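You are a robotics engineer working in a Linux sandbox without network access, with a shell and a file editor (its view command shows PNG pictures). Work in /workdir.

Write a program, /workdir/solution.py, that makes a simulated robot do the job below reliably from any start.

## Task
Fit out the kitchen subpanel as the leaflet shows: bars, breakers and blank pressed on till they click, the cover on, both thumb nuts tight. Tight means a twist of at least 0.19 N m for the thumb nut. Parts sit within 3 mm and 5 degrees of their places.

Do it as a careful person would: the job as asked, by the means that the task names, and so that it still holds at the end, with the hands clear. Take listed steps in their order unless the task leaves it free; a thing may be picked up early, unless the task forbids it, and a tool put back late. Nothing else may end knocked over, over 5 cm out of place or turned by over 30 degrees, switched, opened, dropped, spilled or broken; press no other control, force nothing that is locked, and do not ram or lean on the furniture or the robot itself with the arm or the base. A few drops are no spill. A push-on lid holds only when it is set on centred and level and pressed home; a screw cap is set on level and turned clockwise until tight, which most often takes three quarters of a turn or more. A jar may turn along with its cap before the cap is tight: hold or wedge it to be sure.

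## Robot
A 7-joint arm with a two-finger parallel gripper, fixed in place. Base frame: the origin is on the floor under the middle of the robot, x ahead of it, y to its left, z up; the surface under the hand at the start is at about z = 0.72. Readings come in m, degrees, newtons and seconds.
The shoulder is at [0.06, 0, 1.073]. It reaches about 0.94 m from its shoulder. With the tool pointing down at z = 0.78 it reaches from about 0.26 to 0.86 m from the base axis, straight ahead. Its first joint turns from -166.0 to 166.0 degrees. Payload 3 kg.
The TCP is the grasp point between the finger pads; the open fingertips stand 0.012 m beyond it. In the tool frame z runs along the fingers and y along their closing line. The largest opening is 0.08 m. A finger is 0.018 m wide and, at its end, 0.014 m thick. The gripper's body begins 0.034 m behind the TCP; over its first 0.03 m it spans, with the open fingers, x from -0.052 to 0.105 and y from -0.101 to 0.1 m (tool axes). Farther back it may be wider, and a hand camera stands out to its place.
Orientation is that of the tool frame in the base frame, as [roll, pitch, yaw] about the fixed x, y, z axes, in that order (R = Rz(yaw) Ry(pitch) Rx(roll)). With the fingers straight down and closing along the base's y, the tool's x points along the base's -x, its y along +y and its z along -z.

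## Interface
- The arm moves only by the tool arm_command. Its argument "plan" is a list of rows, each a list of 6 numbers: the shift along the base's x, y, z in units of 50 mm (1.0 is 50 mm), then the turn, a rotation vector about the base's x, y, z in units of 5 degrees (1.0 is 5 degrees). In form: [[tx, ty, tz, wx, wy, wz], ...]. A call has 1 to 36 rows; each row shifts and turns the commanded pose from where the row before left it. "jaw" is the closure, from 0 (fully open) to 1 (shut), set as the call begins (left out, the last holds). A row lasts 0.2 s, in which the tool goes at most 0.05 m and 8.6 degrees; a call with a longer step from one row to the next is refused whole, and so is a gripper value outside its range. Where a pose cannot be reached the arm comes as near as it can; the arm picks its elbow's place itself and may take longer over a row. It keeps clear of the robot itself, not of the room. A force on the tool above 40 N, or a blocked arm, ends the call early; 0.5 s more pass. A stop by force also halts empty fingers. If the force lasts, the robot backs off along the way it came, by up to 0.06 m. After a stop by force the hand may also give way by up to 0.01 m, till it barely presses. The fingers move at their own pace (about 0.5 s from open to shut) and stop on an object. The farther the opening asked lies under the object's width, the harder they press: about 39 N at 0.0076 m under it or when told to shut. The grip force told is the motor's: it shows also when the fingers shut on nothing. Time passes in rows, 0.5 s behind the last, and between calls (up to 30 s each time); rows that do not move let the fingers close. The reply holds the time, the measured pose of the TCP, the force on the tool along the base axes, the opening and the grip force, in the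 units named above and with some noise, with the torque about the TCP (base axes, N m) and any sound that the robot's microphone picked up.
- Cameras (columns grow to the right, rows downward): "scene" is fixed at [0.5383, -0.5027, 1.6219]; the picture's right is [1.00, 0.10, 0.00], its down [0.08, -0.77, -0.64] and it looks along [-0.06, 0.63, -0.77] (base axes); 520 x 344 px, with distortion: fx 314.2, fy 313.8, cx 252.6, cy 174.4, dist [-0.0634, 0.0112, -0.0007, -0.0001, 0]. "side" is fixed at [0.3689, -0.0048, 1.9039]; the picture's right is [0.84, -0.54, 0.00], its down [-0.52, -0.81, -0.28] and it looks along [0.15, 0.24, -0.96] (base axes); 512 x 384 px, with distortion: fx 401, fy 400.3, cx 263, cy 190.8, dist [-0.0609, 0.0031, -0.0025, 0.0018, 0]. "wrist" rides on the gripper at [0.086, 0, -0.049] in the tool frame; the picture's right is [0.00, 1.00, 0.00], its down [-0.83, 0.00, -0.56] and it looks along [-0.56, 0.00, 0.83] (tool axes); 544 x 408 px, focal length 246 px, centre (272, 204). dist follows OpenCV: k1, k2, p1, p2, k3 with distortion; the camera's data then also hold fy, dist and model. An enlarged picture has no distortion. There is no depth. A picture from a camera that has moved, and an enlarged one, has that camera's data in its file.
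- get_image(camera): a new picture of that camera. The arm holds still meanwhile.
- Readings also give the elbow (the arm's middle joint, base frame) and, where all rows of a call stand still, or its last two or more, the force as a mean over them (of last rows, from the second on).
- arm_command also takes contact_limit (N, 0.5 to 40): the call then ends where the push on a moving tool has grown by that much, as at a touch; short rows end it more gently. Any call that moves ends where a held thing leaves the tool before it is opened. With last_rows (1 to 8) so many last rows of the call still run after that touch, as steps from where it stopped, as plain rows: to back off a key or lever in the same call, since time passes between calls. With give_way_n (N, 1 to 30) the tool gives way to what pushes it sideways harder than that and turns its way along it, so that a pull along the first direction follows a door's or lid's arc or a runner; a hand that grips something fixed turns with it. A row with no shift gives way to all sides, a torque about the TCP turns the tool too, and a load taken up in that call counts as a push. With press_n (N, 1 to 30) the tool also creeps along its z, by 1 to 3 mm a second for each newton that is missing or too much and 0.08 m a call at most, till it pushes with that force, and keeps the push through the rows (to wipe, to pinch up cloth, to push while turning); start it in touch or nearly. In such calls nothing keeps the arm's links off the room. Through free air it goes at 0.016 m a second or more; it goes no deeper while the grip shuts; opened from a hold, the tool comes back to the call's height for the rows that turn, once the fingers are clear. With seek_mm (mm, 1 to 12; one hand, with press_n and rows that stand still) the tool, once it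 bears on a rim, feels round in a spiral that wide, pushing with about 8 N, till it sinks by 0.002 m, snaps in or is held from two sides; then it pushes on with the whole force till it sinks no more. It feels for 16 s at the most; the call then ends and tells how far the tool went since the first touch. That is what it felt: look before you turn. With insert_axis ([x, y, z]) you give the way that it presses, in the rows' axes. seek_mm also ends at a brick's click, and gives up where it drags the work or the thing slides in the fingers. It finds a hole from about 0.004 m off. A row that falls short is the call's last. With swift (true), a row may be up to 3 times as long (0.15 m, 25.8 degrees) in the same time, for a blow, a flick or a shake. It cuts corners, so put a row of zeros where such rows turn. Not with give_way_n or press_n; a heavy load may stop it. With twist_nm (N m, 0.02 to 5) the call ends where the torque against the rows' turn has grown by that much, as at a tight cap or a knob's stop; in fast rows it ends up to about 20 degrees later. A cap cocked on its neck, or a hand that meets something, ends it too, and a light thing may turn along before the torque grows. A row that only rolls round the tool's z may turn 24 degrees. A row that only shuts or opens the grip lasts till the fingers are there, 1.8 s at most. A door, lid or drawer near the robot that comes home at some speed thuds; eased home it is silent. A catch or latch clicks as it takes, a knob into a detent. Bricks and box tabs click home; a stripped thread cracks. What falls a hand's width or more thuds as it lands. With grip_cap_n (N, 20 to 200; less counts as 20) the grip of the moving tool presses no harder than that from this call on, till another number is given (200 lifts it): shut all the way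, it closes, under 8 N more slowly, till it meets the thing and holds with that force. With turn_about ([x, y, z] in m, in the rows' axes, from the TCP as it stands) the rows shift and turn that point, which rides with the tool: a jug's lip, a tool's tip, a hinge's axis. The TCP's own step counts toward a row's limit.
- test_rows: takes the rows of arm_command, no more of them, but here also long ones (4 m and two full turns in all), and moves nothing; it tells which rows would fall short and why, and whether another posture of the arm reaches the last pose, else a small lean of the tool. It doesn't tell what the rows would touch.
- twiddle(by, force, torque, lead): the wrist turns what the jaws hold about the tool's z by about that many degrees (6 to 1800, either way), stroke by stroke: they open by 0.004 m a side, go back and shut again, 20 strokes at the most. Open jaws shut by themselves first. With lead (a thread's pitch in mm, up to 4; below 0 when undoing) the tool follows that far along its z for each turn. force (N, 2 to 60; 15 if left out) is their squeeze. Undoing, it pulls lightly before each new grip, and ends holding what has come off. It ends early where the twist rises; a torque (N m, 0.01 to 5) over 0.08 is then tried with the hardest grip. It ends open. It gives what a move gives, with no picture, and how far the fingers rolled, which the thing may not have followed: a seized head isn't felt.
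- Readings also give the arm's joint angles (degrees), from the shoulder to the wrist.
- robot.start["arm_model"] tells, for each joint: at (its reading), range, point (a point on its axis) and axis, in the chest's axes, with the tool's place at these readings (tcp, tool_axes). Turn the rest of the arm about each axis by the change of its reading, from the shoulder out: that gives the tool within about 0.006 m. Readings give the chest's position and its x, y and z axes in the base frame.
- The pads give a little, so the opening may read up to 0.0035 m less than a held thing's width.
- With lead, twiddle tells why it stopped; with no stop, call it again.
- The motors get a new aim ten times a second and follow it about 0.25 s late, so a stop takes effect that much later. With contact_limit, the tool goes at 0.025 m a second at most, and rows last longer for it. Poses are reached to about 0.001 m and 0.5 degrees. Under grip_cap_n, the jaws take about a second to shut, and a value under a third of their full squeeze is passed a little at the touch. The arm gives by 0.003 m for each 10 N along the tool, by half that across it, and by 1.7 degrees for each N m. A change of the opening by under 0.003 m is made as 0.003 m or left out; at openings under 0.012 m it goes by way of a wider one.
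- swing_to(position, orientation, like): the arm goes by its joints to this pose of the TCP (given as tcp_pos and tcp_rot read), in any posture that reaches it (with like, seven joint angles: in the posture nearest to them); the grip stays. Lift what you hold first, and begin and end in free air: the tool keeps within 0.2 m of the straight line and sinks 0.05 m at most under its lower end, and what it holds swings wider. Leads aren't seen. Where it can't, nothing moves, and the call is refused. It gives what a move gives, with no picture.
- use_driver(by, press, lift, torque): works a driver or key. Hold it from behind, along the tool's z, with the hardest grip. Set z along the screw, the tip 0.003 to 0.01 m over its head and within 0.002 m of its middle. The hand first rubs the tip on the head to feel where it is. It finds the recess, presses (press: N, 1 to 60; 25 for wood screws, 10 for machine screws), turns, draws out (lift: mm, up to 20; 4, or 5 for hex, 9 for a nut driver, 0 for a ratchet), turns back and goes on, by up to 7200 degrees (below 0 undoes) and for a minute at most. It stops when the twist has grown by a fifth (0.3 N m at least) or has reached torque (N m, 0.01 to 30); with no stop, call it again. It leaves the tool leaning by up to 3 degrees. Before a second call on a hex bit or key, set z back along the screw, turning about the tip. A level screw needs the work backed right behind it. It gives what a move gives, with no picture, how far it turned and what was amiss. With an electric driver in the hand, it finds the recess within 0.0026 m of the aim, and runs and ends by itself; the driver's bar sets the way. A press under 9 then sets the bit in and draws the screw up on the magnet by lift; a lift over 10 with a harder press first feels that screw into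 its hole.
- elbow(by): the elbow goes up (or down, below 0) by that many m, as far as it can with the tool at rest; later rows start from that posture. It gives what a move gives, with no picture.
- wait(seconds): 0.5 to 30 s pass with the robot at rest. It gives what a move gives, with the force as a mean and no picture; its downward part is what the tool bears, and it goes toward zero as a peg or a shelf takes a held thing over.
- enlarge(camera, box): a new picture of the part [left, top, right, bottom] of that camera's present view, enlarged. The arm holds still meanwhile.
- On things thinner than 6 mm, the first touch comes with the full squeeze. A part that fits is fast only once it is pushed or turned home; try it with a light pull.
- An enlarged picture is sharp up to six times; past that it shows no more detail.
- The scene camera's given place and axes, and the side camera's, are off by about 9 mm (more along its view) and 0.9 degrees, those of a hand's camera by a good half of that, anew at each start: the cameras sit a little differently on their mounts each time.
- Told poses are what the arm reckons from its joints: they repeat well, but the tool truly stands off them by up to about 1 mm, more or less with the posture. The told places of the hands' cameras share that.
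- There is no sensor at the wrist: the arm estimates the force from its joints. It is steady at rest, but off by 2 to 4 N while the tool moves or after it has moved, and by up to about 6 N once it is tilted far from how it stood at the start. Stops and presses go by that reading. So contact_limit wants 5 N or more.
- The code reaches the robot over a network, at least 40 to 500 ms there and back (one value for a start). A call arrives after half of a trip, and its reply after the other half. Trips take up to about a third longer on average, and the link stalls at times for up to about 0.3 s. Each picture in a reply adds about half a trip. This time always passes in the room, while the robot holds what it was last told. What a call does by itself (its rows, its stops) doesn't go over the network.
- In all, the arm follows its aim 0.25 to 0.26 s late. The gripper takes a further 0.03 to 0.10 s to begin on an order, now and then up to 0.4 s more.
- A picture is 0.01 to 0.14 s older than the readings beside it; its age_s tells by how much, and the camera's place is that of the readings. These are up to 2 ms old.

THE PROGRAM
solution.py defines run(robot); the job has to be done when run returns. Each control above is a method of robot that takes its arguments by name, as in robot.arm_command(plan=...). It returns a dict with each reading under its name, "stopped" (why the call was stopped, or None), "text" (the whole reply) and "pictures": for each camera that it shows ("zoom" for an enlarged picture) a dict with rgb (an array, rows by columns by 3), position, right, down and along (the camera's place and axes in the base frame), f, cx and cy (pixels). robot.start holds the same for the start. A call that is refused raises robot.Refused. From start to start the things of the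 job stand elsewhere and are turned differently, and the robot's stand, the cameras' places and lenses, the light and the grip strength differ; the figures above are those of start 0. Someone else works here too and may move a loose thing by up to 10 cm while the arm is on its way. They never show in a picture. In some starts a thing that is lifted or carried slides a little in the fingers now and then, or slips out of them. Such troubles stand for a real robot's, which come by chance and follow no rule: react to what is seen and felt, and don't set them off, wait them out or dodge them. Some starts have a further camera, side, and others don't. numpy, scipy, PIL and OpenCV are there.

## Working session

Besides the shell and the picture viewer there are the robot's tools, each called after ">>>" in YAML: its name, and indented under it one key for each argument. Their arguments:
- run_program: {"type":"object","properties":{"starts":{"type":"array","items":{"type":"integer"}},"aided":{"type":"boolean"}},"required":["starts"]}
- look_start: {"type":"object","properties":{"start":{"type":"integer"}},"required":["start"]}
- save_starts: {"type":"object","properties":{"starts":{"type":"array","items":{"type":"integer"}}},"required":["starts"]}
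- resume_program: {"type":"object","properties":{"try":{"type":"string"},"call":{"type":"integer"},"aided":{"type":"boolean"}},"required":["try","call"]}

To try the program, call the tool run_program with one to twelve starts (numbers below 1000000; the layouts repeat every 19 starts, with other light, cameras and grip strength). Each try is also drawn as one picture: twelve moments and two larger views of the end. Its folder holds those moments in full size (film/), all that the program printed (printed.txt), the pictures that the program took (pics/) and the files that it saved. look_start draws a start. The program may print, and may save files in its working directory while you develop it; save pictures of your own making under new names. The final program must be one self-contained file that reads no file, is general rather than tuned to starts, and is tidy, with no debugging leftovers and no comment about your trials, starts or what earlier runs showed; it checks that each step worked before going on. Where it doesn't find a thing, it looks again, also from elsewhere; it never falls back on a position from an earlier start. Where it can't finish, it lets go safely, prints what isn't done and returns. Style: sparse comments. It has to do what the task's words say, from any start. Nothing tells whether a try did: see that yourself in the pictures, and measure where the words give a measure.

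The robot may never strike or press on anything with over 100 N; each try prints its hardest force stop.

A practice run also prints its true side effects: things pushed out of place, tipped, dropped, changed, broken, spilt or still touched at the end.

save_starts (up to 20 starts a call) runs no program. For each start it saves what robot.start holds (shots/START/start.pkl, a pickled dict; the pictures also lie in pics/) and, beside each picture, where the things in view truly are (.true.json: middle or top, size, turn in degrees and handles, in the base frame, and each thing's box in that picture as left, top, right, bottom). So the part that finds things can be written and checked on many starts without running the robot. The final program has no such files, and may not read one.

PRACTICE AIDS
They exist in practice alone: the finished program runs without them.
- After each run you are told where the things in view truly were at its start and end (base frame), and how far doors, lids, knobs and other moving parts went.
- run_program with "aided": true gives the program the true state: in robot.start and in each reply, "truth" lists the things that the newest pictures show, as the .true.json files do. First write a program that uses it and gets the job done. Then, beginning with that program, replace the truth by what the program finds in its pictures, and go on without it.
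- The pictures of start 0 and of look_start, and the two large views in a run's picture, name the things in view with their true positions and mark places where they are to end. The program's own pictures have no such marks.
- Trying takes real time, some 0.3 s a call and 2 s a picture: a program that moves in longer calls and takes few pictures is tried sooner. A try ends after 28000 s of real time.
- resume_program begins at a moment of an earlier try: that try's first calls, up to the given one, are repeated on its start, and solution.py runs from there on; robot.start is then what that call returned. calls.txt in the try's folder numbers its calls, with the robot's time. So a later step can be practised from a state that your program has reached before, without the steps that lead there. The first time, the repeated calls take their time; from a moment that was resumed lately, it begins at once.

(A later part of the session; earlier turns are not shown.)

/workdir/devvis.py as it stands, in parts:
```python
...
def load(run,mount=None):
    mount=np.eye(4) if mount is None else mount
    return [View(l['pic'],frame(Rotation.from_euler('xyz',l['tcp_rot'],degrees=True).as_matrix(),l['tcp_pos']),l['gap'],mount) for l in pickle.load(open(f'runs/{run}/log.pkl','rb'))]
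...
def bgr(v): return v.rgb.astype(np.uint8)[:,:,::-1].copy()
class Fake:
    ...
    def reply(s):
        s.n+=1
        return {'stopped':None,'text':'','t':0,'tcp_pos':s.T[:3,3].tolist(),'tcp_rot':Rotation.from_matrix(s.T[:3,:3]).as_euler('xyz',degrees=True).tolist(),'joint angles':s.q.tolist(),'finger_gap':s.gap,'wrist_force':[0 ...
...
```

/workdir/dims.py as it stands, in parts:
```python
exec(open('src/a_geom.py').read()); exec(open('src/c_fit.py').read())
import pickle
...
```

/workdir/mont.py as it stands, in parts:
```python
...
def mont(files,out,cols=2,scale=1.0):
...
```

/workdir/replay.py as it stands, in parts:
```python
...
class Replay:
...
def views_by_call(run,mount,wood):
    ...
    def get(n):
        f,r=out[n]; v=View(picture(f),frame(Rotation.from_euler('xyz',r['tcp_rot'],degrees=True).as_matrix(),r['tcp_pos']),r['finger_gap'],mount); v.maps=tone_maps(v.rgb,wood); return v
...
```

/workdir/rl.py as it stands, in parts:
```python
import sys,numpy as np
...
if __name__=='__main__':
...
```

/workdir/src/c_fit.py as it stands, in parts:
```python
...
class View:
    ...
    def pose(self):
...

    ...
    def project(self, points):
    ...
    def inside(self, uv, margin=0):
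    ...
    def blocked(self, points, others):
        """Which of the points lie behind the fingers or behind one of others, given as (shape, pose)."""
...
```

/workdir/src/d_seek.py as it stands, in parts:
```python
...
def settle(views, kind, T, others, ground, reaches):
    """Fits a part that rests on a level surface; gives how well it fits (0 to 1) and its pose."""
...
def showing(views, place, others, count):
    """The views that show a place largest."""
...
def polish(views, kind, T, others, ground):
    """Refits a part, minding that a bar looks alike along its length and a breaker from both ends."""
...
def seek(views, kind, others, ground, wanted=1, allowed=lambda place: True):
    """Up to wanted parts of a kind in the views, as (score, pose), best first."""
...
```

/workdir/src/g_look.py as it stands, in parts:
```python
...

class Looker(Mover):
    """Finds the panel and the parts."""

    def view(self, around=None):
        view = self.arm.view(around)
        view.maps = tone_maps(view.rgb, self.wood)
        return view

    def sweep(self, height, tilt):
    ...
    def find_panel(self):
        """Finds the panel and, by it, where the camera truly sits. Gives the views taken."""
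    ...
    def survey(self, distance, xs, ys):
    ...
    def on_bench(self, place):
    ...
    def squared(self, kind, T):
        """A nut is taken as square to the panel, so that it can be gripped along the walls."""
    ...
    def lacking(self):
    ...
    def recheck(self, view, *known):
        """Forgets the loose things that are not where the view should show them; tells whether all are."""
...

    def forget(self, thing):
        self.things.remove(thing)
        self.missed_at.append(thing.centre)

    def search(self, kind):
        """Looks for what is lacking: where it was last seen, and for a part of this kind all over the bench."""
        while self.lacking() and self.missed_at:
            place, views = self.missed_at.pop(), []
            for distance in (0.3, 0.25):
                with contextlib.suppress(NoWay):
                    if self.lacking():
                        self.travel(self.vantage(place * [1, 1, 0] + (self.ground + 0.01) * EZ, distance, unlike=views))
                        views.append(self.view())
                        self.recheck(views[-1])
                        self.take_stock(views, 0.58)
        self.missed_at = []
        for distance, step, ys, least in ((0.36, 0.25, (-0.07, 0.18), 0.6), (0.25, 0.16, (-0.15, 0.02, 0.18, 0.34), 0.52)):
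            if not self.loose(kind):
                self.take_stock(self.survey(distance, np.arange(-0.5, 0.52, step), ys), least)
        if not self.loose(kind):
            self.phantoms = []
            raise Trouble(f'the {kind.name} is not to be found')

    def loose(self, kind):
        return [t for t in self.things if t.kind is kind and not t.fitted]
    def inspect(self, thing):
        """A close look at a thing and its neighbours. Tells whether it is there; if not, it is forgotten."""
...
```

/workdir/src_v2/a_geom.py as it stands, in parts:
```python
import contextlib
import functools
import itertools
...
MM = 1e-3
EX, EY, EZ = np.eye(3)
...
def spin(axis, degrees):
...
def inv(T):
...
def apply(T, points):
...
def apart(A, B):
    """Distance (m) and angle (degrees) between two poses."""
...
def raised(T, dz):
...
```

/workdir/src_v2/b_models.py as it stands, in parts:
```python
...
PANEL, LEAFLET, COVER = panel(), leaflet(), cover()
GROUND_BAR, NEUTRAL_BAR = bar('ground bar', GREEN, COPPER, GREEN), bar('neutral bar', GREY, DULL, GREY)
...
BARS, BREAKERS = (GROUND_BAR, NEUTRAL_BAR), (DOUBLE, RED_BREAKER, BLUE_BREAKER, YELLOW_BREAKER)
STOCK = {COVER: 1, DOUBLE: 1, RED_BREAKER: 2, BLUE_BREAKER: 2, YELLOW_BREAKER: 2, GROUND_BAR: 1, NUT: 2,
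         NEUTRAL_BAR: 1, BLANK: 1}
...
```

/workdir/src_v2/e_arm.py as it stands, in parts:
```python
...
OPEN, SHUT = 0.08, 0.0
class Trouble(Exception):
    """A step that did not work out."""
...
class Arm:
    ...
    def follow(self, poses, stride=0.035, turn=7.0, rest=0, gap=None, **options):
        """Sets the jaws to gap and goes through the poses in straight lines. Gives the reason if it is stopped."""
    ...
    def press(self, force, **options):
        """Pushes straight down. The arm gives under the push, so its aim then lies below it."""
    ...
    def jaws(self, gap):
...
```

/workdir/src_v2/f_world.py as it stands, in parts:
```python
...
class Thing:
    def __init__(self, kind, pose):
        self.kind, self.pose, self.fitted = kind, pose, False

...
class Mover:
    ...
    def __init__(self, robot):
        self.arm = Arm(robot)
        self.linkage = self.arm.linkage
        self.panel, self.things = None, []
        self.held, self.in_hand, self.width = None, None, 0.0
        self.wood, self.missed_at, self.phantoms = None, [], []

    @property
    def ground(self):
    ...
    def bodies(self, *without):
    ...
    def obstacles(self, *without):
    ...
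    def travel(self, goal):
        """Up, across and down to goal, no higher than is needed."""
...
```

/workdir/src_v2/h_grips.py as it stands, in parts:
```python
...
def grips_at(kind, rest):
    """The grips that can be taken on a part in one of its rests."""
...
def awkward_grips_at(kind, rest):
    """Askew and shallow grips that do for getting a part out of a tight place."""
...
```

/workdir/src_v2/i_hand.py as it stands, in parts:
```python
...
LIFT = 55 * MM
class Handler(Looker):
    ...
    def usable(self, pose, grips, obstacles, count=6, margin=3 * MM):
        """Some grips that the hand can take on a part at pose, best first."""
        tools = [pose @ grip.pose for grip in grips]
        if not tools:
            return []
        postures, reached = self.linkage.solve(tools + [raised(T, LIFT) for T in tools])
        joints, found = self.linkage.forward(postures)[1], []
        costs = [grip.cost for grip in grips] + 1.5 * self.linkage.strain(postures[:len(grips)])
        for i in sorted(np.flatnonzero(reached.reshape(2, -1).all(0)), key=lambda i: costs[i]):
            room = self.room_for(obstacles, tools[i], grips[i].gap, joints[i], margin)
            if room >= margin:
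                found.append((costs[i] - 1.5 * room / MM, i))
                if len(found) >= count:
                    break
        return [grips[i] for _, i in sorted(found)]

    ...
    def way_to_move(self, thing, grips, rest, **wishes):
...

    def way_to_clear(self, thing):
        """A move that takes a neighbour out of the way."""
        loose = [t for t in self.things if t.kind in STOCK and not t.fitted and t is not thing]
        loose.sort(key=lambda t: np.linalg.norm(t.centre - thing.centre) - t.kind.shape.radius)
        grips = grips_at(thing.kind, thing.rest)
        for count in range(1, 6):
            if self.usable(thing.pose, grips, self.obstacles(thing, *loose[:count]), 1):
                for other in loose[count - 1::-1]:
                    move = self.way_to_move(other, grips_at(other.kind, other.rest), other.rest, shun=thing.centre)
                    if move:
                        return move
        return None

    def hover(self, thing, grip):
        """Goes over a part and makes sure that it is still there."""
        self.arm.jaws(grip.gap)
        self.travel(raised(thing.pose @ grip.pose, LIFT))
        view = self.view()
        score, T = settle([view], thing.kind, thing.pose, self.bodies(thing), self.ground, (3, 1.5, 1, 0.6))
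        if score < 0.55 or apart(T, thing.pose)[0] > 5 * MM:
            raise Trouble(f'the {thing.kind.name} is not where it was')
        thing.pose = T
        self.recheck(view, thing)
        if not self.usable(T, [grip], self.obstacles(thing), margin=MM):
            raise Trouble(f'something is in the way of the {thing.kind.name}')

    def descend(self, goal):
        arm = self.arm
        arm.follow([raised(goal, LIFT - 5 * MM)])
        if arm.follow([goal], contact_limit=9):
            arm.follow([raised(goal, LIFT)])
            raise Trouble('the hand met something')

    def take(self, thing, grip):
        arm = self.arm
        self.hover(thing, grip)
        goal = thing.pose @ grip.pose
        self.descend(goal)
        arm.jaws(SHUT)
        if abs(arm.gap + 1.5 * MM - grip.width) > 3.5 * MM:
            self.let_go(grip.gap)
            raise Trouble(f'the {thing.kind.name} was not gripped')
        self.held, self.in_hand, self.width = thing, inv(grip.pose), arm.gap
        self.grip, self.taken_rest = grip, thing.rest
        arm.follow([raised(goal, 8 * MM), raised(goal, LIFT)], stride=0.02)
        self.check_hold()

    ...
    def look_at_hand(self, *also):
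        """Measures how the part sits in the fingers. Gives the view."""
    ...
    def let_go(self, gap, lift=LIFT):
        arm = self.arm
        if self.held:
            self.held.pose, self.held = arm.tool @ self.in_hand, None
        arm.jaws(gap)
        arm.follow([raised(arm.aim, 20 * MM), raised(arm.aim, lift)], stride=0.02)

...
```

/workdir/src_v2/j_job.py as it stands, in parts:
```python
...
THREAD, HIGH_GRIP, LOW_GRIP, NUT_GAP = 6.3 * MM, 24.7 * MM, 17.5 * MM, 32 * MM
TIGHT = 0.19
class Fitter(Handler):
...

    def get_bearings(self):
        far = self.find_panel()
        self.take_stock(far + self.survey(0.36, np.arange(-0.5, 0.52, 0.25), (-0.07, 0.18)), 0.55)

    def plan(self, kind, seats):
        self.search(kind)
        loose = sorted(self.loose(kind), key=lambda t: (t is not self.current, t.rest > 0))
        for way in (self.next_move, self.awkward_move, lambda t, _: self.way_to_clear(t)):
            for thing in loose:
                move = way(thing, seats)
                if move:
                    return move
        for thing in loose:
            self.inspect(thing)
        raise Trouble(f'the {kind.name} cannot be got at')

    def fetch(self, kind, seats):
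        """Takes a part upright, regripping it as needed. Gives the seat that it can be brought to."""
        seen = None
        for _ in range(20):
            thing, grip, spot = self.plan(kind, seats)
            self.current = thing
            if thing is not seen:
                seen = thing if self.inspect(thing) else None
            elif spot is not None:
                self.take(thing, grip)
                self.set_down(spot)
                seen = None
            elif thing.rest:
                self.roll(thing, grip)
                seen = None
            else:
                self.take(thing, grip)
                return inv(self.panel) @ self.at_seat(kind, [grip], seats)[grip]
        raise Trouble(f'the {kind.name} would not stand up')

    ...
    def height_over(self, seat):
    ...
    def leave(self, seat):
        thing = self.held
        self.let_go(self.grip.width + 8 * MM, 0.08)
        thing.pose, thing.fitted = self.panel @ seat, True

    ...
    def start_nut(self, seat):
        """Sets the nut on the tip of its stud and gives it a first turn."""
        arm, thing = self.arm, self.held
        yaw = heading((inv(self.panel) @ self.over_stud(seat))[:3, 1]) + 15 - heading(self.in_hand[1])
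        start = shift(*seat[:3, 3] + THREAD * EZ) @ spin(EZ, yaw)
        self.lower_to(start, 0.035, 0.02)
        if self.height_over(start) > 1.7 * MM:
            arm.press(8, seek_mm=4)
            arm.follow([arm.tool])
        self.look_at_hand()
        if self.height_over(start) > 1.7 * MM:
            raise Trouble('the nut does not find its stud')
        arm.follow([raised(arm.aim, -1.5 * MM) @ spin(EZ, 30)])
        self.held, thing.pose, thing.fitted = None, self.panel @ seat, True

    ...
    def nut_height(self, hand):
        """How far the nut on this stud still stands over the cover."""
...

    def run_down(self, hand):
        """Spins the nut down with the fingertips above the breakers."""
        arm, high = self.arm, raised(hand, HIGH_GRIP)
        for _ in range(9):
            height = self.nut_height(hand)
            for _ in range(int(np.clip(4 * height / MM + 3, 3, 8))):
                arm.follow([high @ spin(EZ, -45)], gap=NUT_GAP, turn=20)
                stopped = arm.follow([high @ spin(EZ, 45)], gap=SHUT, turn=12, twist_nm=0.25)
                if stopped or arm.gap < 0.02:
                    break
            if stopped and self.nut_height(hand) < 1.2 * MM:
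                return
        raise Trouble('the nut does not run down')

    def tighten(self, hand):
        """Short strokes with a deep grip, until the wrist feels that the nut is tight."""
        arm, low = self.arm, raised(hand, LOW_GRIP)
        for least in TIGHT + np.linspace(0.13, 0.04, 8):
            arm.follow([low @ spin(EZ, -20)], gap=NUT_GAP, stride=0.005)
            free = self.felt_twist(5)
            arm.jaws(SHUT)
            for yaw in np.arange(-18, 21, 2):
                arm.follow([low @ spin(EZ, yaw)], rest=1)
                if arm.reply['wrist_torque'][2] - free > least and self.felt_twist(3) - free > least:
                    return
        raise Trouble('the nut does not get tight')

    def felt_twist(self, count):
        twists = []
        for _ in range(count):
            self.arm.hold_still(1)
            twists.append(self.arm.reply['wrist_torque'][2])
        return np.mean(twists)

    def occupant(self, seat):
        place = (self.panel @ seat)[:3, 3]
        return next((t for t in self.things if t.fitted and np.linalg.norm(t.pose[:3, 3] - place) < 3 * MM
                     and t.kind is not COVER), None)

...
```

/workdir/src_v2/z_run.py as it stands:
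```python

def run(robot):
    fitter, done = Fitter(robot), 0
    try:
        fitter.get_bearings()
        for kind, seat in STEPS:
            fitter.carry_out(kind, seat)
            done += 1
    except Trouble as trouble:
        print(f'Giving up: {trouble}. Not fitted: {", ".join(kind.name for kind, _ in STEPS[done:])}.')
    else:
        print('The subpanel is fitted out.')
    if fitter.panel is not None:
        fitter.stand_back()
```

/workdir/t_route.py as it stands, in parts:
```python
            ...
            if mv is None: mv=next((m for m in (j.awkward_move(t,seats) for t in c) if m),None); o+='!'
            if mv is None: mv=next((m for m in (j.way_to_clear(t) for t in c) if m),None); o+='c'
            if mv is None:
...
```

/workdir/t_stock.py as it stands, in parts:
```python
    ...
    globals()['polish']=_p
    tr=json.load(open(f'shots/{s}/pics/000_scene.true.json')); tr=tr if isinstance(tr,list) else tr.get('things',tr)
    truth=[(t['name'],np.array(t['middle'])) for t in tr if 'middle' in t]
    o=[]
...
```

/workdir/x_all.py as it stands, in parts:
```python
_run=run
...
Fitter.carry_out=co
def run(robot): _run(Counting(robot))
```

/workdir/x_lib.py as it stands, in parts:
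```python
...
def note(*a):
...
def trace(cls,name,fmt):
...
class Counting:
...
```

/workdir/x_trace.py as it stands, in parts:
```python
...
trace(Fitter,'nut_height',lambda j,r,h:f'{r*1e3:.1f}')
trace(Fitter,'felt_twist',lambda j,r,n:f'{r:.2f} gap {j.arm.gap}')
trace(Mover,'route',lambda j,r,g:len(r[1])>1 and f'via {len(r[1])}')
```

```bash
cd /workdir && python3 - <<'E'
s=open('t_stock.py').read()
s=s.replace("""    tr=json.load(open(f'shots/{s}/pics/000_scene.true.json')); tr=tr if isinstance(tr,list) else tr.get('things',tr)
    truth=[(t['name'],np.array(t['middle'])) for t in tr if 'middle' in t]""","""    truth=[(t['name'],np.array(t['centre'])) for f in glob.glob(f'shots/{s}/pics/*.true.json') for t in json.load(open(f))['things'] if 'centre' in t]""")
open('t_stock.py','w').write(s)
E
export OMP_NUM_THREADS=1; (python3 t_stock.py "[8,0,2,3,4,5]" > a.txt 2>&1 &  python3 t_stock.py "[7,9,11,1,6,10]" > b.txt 2>&1; wait); cat a.txt b.txt
```

```text
8 59s 190MB cov 0.90 dou 0.68 red 0.83 red 0.80 blu 0.83 blu 0.81 yel 0.80 yel 0.75 gro 0.73 thu 0.82 thu 0.77 neu 0.64(off 900) bla 0.77 lack []
0 57s 195MB cov 0.88 dou 0.80 red 0.82 red 0.72 blu 0.84 blu 0.85 yel 0.82 yel 0.78 gro 0.78 thu 0.86 thu 0.79 neu 0.81 bla 0.82 lack []
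2 59s 195MB cov 0.93 dou 0.78 red 0.90 red 0.80 blu 0.79 blu 0.72 yel 0.74 yel 0.68 gro 0.74 thu 0.88 thu 0.87 neu 0.67(off 445) bla 0.85 lack []
3 60s 195MB cov 0.92 dou 0.87 red 0.80 red 0.72 blu 0.79 blu 0.73 yel 0.85 yel 0.72 gro 0.81 thu 0.89 thu 0.79 neu 0.74(off 749) bla 0.86 lack []
4 61s 195MB cov 0.84 dou 0.83 red 0.85 red 0.77 blu 0.85 blu 0.77 yel 0.79 yel 0.75 gro 0.91 thu 0.81 thu 0.84 neu 0.69 bla 0.76 lack []
5 57s 195MB cov 0.91 dou 0.86 red 0.81 red 0.79 blu 0.88 blu 0.74 yel 0.79 yel 0.75 gro 0.56 thu 0.82 thu 0.84 neu 0.84 bla 0.87 lack []
7 59s 187MB cov 0.92 dou 0.82 red 0.83 red 0.80 blu 0.85 blu 0.87 yel 0.83 yel 0.80 gro 0.71 thu 0.82 thu 0.84 neu 0.79 bla 0.78 lack []
9 59s 194MB cov 0.90 dou 0.86 red 0.92 red 0.89 blu 0.91 blu 0.82 yel 0.84 yel 0.87 gro 0.89 thu 0.85 thu 0.84 neu 0.71 bla 0.89 lack []
11 54s 194MB cov 0.90 dou 0.82 red 0.90 red 0.86 blu 0.80 blu 0.81 yel 0.84 yel 0.77 gro 0.77 thu 0.87 thu 0.83 neu 0.61 bla 0.83 lack []
1 62s 194MB cov 0.91 dou 0.88 red 0.90 red 0.82 blu 0.81 blu 0.70 yel 0.77 yel 0.69 gro 0.90 thu 0.84 thu 0.80 neu 0.83 bla 0.87 lack []
6 57s 194MB cov 0.83 dou 0.85 red 0.86 red 0.84 blu 0.91 blu 0.81 yel 0.84 yel 0.44(off 634) gro 0.83 thu 0.74 thu 0.73 neu 0.77 bla 0.86 lack ['yellow breaker']
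10 60s 194MB cov 0.92 dou 0.88 red 0.78 red 0.81 blu 0.81 blu 0.80 yel 0.85 yel 0.79 gro 0.59 thu 0.89 thu 0.82 neu 0.88 bla 0.85 lack []
```

```bash
cd /workdir && cat > t_neu.py <<'E'
exec(open('/workdir/replay.py').read())
KINDS={k.name:k for k in list(STOCK)+[LEAFLET]}
def setup(s,run=None):
    L=pickle.load(open(f'lay/{s}.pkl','rb')); get,ns=views_by_call(run or f'027_start{s}',L['mount'],L['wood']); 
    V=[get(n) for n in ns if n<62]; V=[v for v in V if abs(v.f-V[0].f)<1]
    truth={}
    for f in glob.glob(f'shots/{s}/pics/*.true.json'):
        for t in json.load(open(f))['things']:
            if 'centre' in t: truth[(t['name'],tuple(t['centre']))]=t
    return L,V,list(truth.values())
def crop(v,p,r=45):
    u,w=v.project(np.array([p]))[0].astype(int); im=cv2.copyMakeBorder(bgr(v),r,r,r,r,0); return cv2.resize(im[w:w+2*r,u:u+2*r],(200,200),interpolation=cv2.INTER_CUBIC)
if __name__=='__main__':
  ims=[]
  for s,name in ((8,'neutral bar'),(2,'neutral bar'),(3,'neutral bar'),(6,'yellow breaker')):
    L,V,truth=setup(s); others=[(PANEL.bulk,L['panel'])]+[(KINDS[n].bulk,T) for n,T in L['things'] if n!=name]
    mine=[apply(T,KINDS[n].shape.centre) for n,T in L['things'] if n==name]
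    p=max((np.array(t['centre']) for t in truth if t['name']==name),key=lambda p:np.linalg.norm(p-mine[0]))
    print(s,apply(inv(L['panel']),p),apply(inv(L['panel']),mine[0]))
    for q in (p,mine[0]):
        S=showing(V,q,others,3); ims+=[crop(v,q) for v in S]+[np.zeros((200,200,3),np.uint8)]*(3-len(S))
  mont(ims,'v/a.png',6,1)
E
python3 t_neu.py
```

```text
8 [-0.44   0.186  0.008] [0.459 0.139 0.008]
2 [-0.185  0.115  0.008] [0.26  0.145 0.008]
3 [-0.353 -0.136  0.007] [ 0.386 -0.014  0.007]
6 [-0.198 -0.02   0.033] [-0.342 -0.147  0.012]
```

View /workdir/v/a.png

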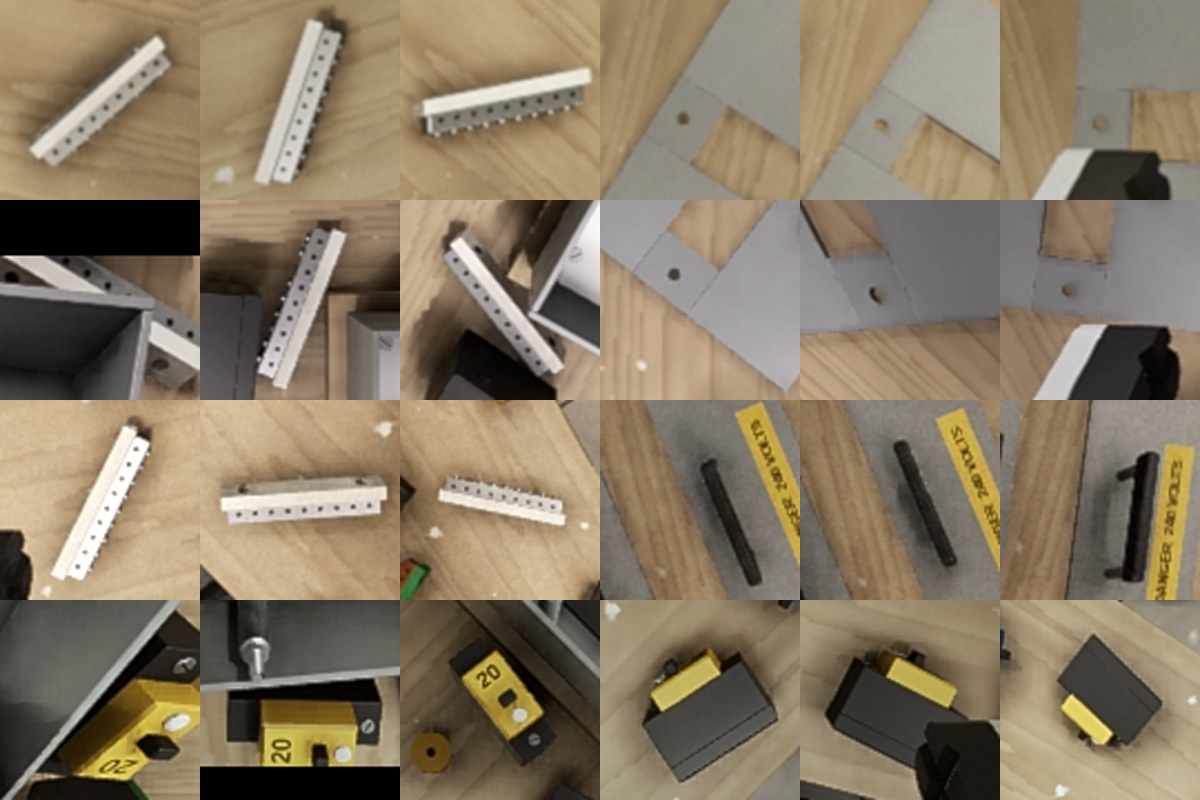

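```bash
cd /workdir && cat > ed.py <<'E'
def sub(p,a,b):
    p='/workdir/'+p; s=open(p).read(); assert s.count(a)==1,(p,s.count(a),a); open(p,'w').write(s.replace(a,b))
def between(p,a,b,new):
    p='/workdir/'+p; s=open(p).read(); i=s.index(a); k=s.index(b,i) if b else len(s); open(p,'w').write(s[:i]+new+s[k:])
E
python3 - <<'E'
from ed import *
between('src/g_look.py',"    def take_stock(","    def recheck(",'''    def on_cover(self, place):
        return any((abs(apply(inv(t.pose), place)) < COVER.shape.hi + 0.008)[:2].all() for t in self.things if t.kind is COVER)

    def take_stock(self, views, least, anywhere=False):
        """Adds the parts that are still lacking, as far as the views show them. The cover misleads and comes last."""
        for kind in self.lacking():
            wanted = STOCK[kind] - sum(t.kind is kind for t in self.things)
            false = np.reshape([place for sort, place in self.phantoms if sort is kind], (-1, 3))

            def allowed(place):
                return (self.on_bench(place) and (anywhere or not self.on_cover(place))
                        and (np.linalg.norm(false - place, axis=1) > 0.6 * kind.shape.radius).all())

            for _, T in seek(views, kind, self.bodies(), self.ground, wanted, allowed):
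                near = showing(views, apply(T, kind.shape.centre), self.bodies(), 4) or views
                score, T = polish(near, kind, T, self.bodies(), self.ground)
                if score > least:
                    self.things.append(Thing(kind, self.squared(kind, T)))

''')
E
export OMP_NUM_THREADS=1; (python3 t_stock.py "[8,0,2,3,4,5]" > a.txt 2>&1 &  python3 t_stock.py "[7,9,11,1,6,10]" > b.txt 2>&1; wait); cat a.txt b.txt
```

```text
8 48s 189MB cov 0.90 dou 0.68 red 0.83 red 0.80 blu 0.83 blu 0.81 yel 0.80 yel 0.74 gro 0.73 thu 0.82 thu 0.77 neu 0.74 bla 0.77 lack []
0 47s 199MB cov 0.88 dou 0.80 red 0.82 red 0.72 blu 0.84 blu 0.85 yel 0.82 yel 0.78 gro 0.78 thu 0.86 thu 0.79 neu 0.81 bla 0.82 lack []
2 47s 199MB cov 0.93 dou 0.78 red 0.90 red 0.80 blu 0.79 blu 0.72 yel 0.74 yel 0.68 gro 0.74 thu 0.88 thu 0.87 neu 0.65 bla 0.85 lack []
3 52s 199MB cov 0.92 dou 0.87 red 0.80 red 0.72 blu 0.79 blu 0.73 yel 0.85 yel 0.72 gro 0.81 thu 0.89 thu 0.79 neu 0.84 bla 0.86 lack []
4 50s 199MB cov 0.84 dou 0.83 red 0.85 red 0.77 blu 0.85 blu 0.77 yel 0.79 yel 0.75 gro 0.91 thu 0.81 thu 0.84 neu 0.69 bla 0.76 lack []
5 51s 199MB cov 0.91 dou 0.86 red 0.81 red 0.79 blu 0.88 blu 0.74 yel 0.79 yel 0.75 gro 0.56 thu 0.82 thu 0.84 neu 0.84 bla 0.87 lack []
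7 49s 188MB cov 0.92 dou 0.82 red 0.83 red 0.80 blu 0.85 blu 0.87 yel 0.83 yel 0.80 gro 0.71 thu 0.82 thu 0.84 neu 0.79 bla 0.78 lack []
9 48s 191MB cov 0.90 dou 0.86 red 0.92 red 0.89 blu 0.91 blu 0.82 yel 0.84 yel 0.87 gro 0.89 thu 0.85 thu 0.84 neu 0.71 bla 0.89 lack []
11 46s 191MB cov 0.90 dou 0.82 red 0.90 red 0.86 blu 0.80 blu 0.81 yel 0.84 yel 0.77 gro 0.77 thu 0.87 thu 0.83 neu 0.61 bla 0.83 lack []
1 49s 194MB cov 0.91 dou 0.88 red 0.90 red 0.82 blu 0.81 blu 0.70 yel 0.77 yel 0.69 gro 0.90 thu 0.84 thu 0.80 neu 0.83 bla 0.87 lack []
6 53s 195MB cov 0.83 dou 0.85 red 0.86 red 0.84 blu 0.91 blu 0.81 yel 0.84 yel 0.78 gro 0.83 thu 0.75 thu 0.73 neu 0.77 bla 0.86 lack []
10 52s 195MB cov 0.92 dou 0.88 red 0.78 red 0.81 blu 0.81 blu 0.80 yel 0.85 yel 0.79 gro 0.59 thu 0.89 thu 0.82 neu 0.88 bla 0.85 lack []
```

```bash
cd /workdir && python3 - <<'E'
from ed import *
# looking
sub('src/f_world.py',"self.kind, self.pose, self.fitted = kind, pose, False","self.kind, self.pose = kind, pose\n        self.fitted = self.confirmed = False")
sub('src/g_look.py',"""                        self.take_stock(views, 0.58)
""","""                        self.take_stock(views, 0.58, anywhere=len(views) > 1 and kind is not NEUTRAL_BAR)
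""")
between('src/g_look.py',"        for distance, step, ys, least in ((0.36","        if not self.loose(kind):\n            self.phantoms",'''        if not self.loose(kind):
            self.take_stock(self.survey(*WIDE_SURVEY), 0.6)
        if not self.loose(kind):
            views = self.survey(*CLOSE_SURVEY)
            for anywhere in (False, True):
                self.take_stock(views, 0.52, anywhere)
''')
sub('src/g_look.py','''class Looker(Mover):''','''WIDE_SURVEY = 0.36, np.arange(-0.5, 0.52, 0.25), (-0.07, 0.18)
CLOSE_SURVEY = 0.25, np.arange(-0.5, 0.52, 0.16), (-0.15, 0.02, 0.18, 0.34)


class Looker(Mover):''')
sub('src/g_look.py',"""            if score > least:
                return True
        self.forget""","""            if score > least:
                thing.confirmed = True
                return True
        self.forget""")
between('src/g_look.py',"    def recheck(","    def forget(",'''    def share_shown(self, view, thing):
        """How much of a thing the view should show."""
        spots = apply(thing.pose, thing.kind.shape.spots)
        return (view.inside(view.project(spots), 5) & ~view.blocked(spots, self.bodies(thing))).mean()

    def recheck(self, view, *known):
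        """Forgets the loose things that are not where the view should show them, and looks for them in it."""
        gone = []
        for thing in self.things:
            if (thing.kind in STOCK and not thing.fitted and thing is not self.held and thing not in known
                    and self.share_shown(view, thing) > (0.5 if thing.kind is COVER else 0.85)):
                score, T = settle([view], thing.kind, thing.pose, self.bodies(thing), self.ground, (3, 1.5, 1))
                if score < 0.42:
                    gone.append(thing)
                elif score > 0.7 and np.linalg.norm(thing.centre - view.pose[:3, 3]) < 0.3:
                    thing.pose = T
        for thing in gone:
            self.forget(thing)
        if gone:
            self.take_stock([view], 0.6)

''')
# handling
between('src/i_hand.py','''        """Goes over a part and makes sure''',"    def descend(",'''        """Goes over a part and, unless it is hidden from there, makes sure that it has not moved."""
        self.let_downs[grip] += 1
        self.arm.jaws(grip.gap)
        self.travel(raised(thing.pose @ grip.pose, LIFT))
        view = self.view()
        if self.share_shown(view, thing) > (0.2 if thing.kind is COVER else 0.45):
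            score, T = settle([view], thing.kind, thing.pose, self.bodies(thing), self.ground, (3, 1.5, 1, 0.6))
            if score < 0.55 or apart(T, thing.pose)[0] > 5 * MM:
                raise Trouble(f'the {thing.kind.name} is not where it was')
            thing.pose = T
        self.recheck(view, thing)
        if not self.usable(thing.pose, [grip], self.obstacles(thing), margin=MM):
            raise Trouble(f'something is in the way of the {thing.kind.name}')

''')
sub('src/i_hand.py',"costs = [grip.cost for grip in grips] + 1.5","costs = [grip.cost + 12 * self.let_downs[grip] for grip in grips] + 1.5")
sub('src/i_hand.py',"""        self.grip, self.taken_rest = grip, thing.rest
""","""        self.grip, self.taken_rest = grip, thing.rest
        self.let_downs.clear()
""")
sub('src/f_world.py',"        self.wood, self.missed_at, self.phantoms = None, [], []\n","        self.wood, self.missed_at, self.phantoms = None, [], []\n        self.let_downs = collections.Counter()\n")
sub('src/a_geom.py',"import contextlib\n","import collections\nimport contextlib\n")
between('src/i_hand.py',"    def way_to_clear(","    def hover(",'''    def way_to_clear(self, thing, _):
        """A move that takes a neighbour out of the way."""
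        loose = [t for t in self.things if t.kind in STOCK and not t.fitted and t is not thing]
        loose.sort(key=lambda t: np.linalg.norm(t.centre - thing.centre) - t.kind.shape.radius)

        def free_without(others):
            return self.usable(thing.pose, grips_at(thing.kind, thing.rest), self.obstacles(thing, *others), 1)

        for count in range(1, 6):
            if free_without(loose[:count]):
                for other in loose[:count]:
                    if not free_without([t for t in loose[:count] if t is not other]):
                        move = (self.way_to_move(other, grips_at(other.kind, other.rest), other.rest, shun=thing.centre)
                                or self.way_to_move(other, awkward_grips_at(other.kind, other.rest), other.rest, shun=thing.centre))
                        if move:
                            return move
        return None

''')
sub('src/i_hand.py',"arm.follow([raised(arm.aim, 20 * MM), raised(arm.aim, lift)], stride=0.02)","arm.follow([raised(arm.aim, z * MM) for z in (4, 8, 12, 20)] + [raised(arm.aim, lift)], stride=0.02)")
# job
between('src/j_job.py',"    def get_bearings(","    def fetch(",'''    def get_bearings(self):
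        far = self.find_panel()
        self.take_stock(far + self.survey(*WIDE_SURVEY), 0.55)
        if self.lacking():
            self.take_stock(self.survey(*CLOSE_SURVEY), 0.52)

    def plan(self, kind, seats):
        """The next move for a part of this kind. It is looked at closely before anything roundabout is done for it."""
        self.search(kind)
        loose = sorted(self.loose(kind), key=lambda t: (t is not self.current, t.rest > 0))
        for way in (self.next_move, self.awkward_move, self.way_to_clear):
            for thing in loose:
                move = way(thing, seats)
                if move:
                    return move
            for thing in loose:
                if not thing.confirmed:
                    self.inspect(thing)
                    return self.plan(kind, seats)
        for thing in loose:
            thing.confirmed = False
        raise Trouble(f'the {kind.name} cannot be got at')

''')
sub('src/j_job.py',"self.let_go(self.grip.width + 8 * MM, 0.08)","self.let_go(self.width + (4.5 if thing.kind in BARS else 8) * MM, 0.08)")
between('src/j_job.py',"        if self.height_over(start) > 1.7 * MM:\n            arm.press","        arm.follow([raised(arm.aim, -1.5",'''        for feel in (True, True, False):
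            self.look_at_hand()
            if self.height_over(start) < (1.8 if feel else 2.3) * MM:
                break
            if not feel:
                raise Trouble('the nut does not find its stud')
            arm.press(8, seek_mm=4)
            arm.follow([arm.tool])
''')
between('src/j_job.py',"    def run_down(","    def occupant(",'''    def run_down(self, hand):
        """Spins the nut down by quarter turns, with the fingertips above the breakers."""
        arm, high, before = self.arm, raised(hand, HIGH_GRIP), np.inf
        for _ in range(6):
            height = self.nut_height(hand)
            if height < (0.6 if before - height > 0.3 * MM else 1.3) * MM:
                return
            for _ in range(int(min(4 * height / MM + 1, 14))):
                arm.follow([high @ spin(EZ, -45)], gap=NUT_GAP, turn=20)
                if arm.follow([high @ spin(EZ, 45)], gap=SHUT, turn=12) or arm.gap < 0.02:
                    break
            before = height
        raise Trouble('the nut does not run down')

    def stroke(self, hand, gap):
        """A short turn with the fingers deep beside the nut. Gives the twists and the openings along it."""
        arm, low, readings = self.arm, raised(hand, LOW_GRIP), []
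        arm.follow([low @ spin(EZ, -20)], gap=NUT_GAP, stride=0.005)
        arm.jaws(gap)
        for yaw in range(-16, 21, 4):
            arm.follow([low @ spin(EZ, yaw)])
            readings.append((arm.reply['wrist_torque'][2], arm.gap))
        return np.transpose(readings)

    def tighten(self, hand):
        """The nut is tight when the wrist feels it and the pads ride over its corners."""
        idle, signs = self.stroke(hand, NUT_GAP)[0].mean(), 0
        for _ in range(16):
            twists, gaps = self.stroke(hand, SHUT)
            felt, rise = np.sort(twists)[-3:].mean() - idle, (gaps - np.minimum.accumulate(gaps)).max()
            signs += felt > TIGHT + (0.06 if rise > 0.5 * MM else 0.25)
            if signs == 2:
                return
        raise Trouble('the nut does not get tight')

''')
sub('x_trace.py',"trace(Fitter,'felt_twist',lambda j,r,n:f'{r:.2f} gap {j.arm.gap}')","trace(Fitter,'stroke',lambda j,r,*a:f'{(r[0]*100).round().astype(int)} {(r[1]*1e4-240).round().astype(int)}')")
sub('x_all.py',"def run(robot): _run(Counting(robot))","def run(robot):\n    import resource\n    _run(Counting(robot)); note('cpu',round(time.process_time()),'MB',resource.getrusage(0).ru_maxrss//1024)")
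sub('t_route.py',"j.way_to_clear(t)","j.way_to_clear(t,seats)")
E
./build.sh src/z_run.py x_lib.py x_trace.py x_all.py; export OMP_NUM_THREADS=1; (python3 t_route.py "range(0,10)" > a.txt 2>&1 &  python3 t_route.py "range(10,19)" > b.txt 2>&1; wait); cut -c1-200 a.txt b.txt
```

```text
1943 solution.py
0 11s route max 0.2s {1: 75, 2: 1} 
1 11s route max 0.1s {1: 82} 
2 10s route max 0.1s {1: 82} 
3 8s route max 0.1s {1: 70} 
4 12s route max 0.1s {1: 79} gro:!c blu:!
5 10s route max 0.1s {1: 82} side!:thu[-180. -100.] side!:thu[  59. -138.]
6 7s route max 0.1s {1: 64} side:thu[ -21. -165.]
7 9s route max 0.1s {1: 76} side:thu[-183.    4.]
8 10s route max 0.1s {1: 79} red:! side:thu[118. 138.]
9 11s route max 0.1s {1: 73} yel:! side:thu[ -93. -168.]
10 9s route max 0.1s {1: 62} side!:thu[ -33. -176.] side!:thu[  83. -140.]
11 10s route max 0.1s {1: 74} side:thu[-100. -160.]
12 12s route max 0.1s {1: 76} side:thu[  53. -161.] side:thu[-114. -162.]
14 9s route max 0.2s {1: 70} side:thu[ 130. -150.] side:thu[-180.  -76.]
15 10s route max 0.1s {1: 73} side!:thu[-138. -146.] side!:thu[ -29. -135.]
16 8s route max 0.1s {1: 76} side:thu[ -28. -149.] side:thu[ 163. -162.]
17 11s route max 0.1s {1: 78, 3: 1} blu:! side:thu[  59. -152.]
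18 12s route max 0.1s {1: 88} blu:!
```

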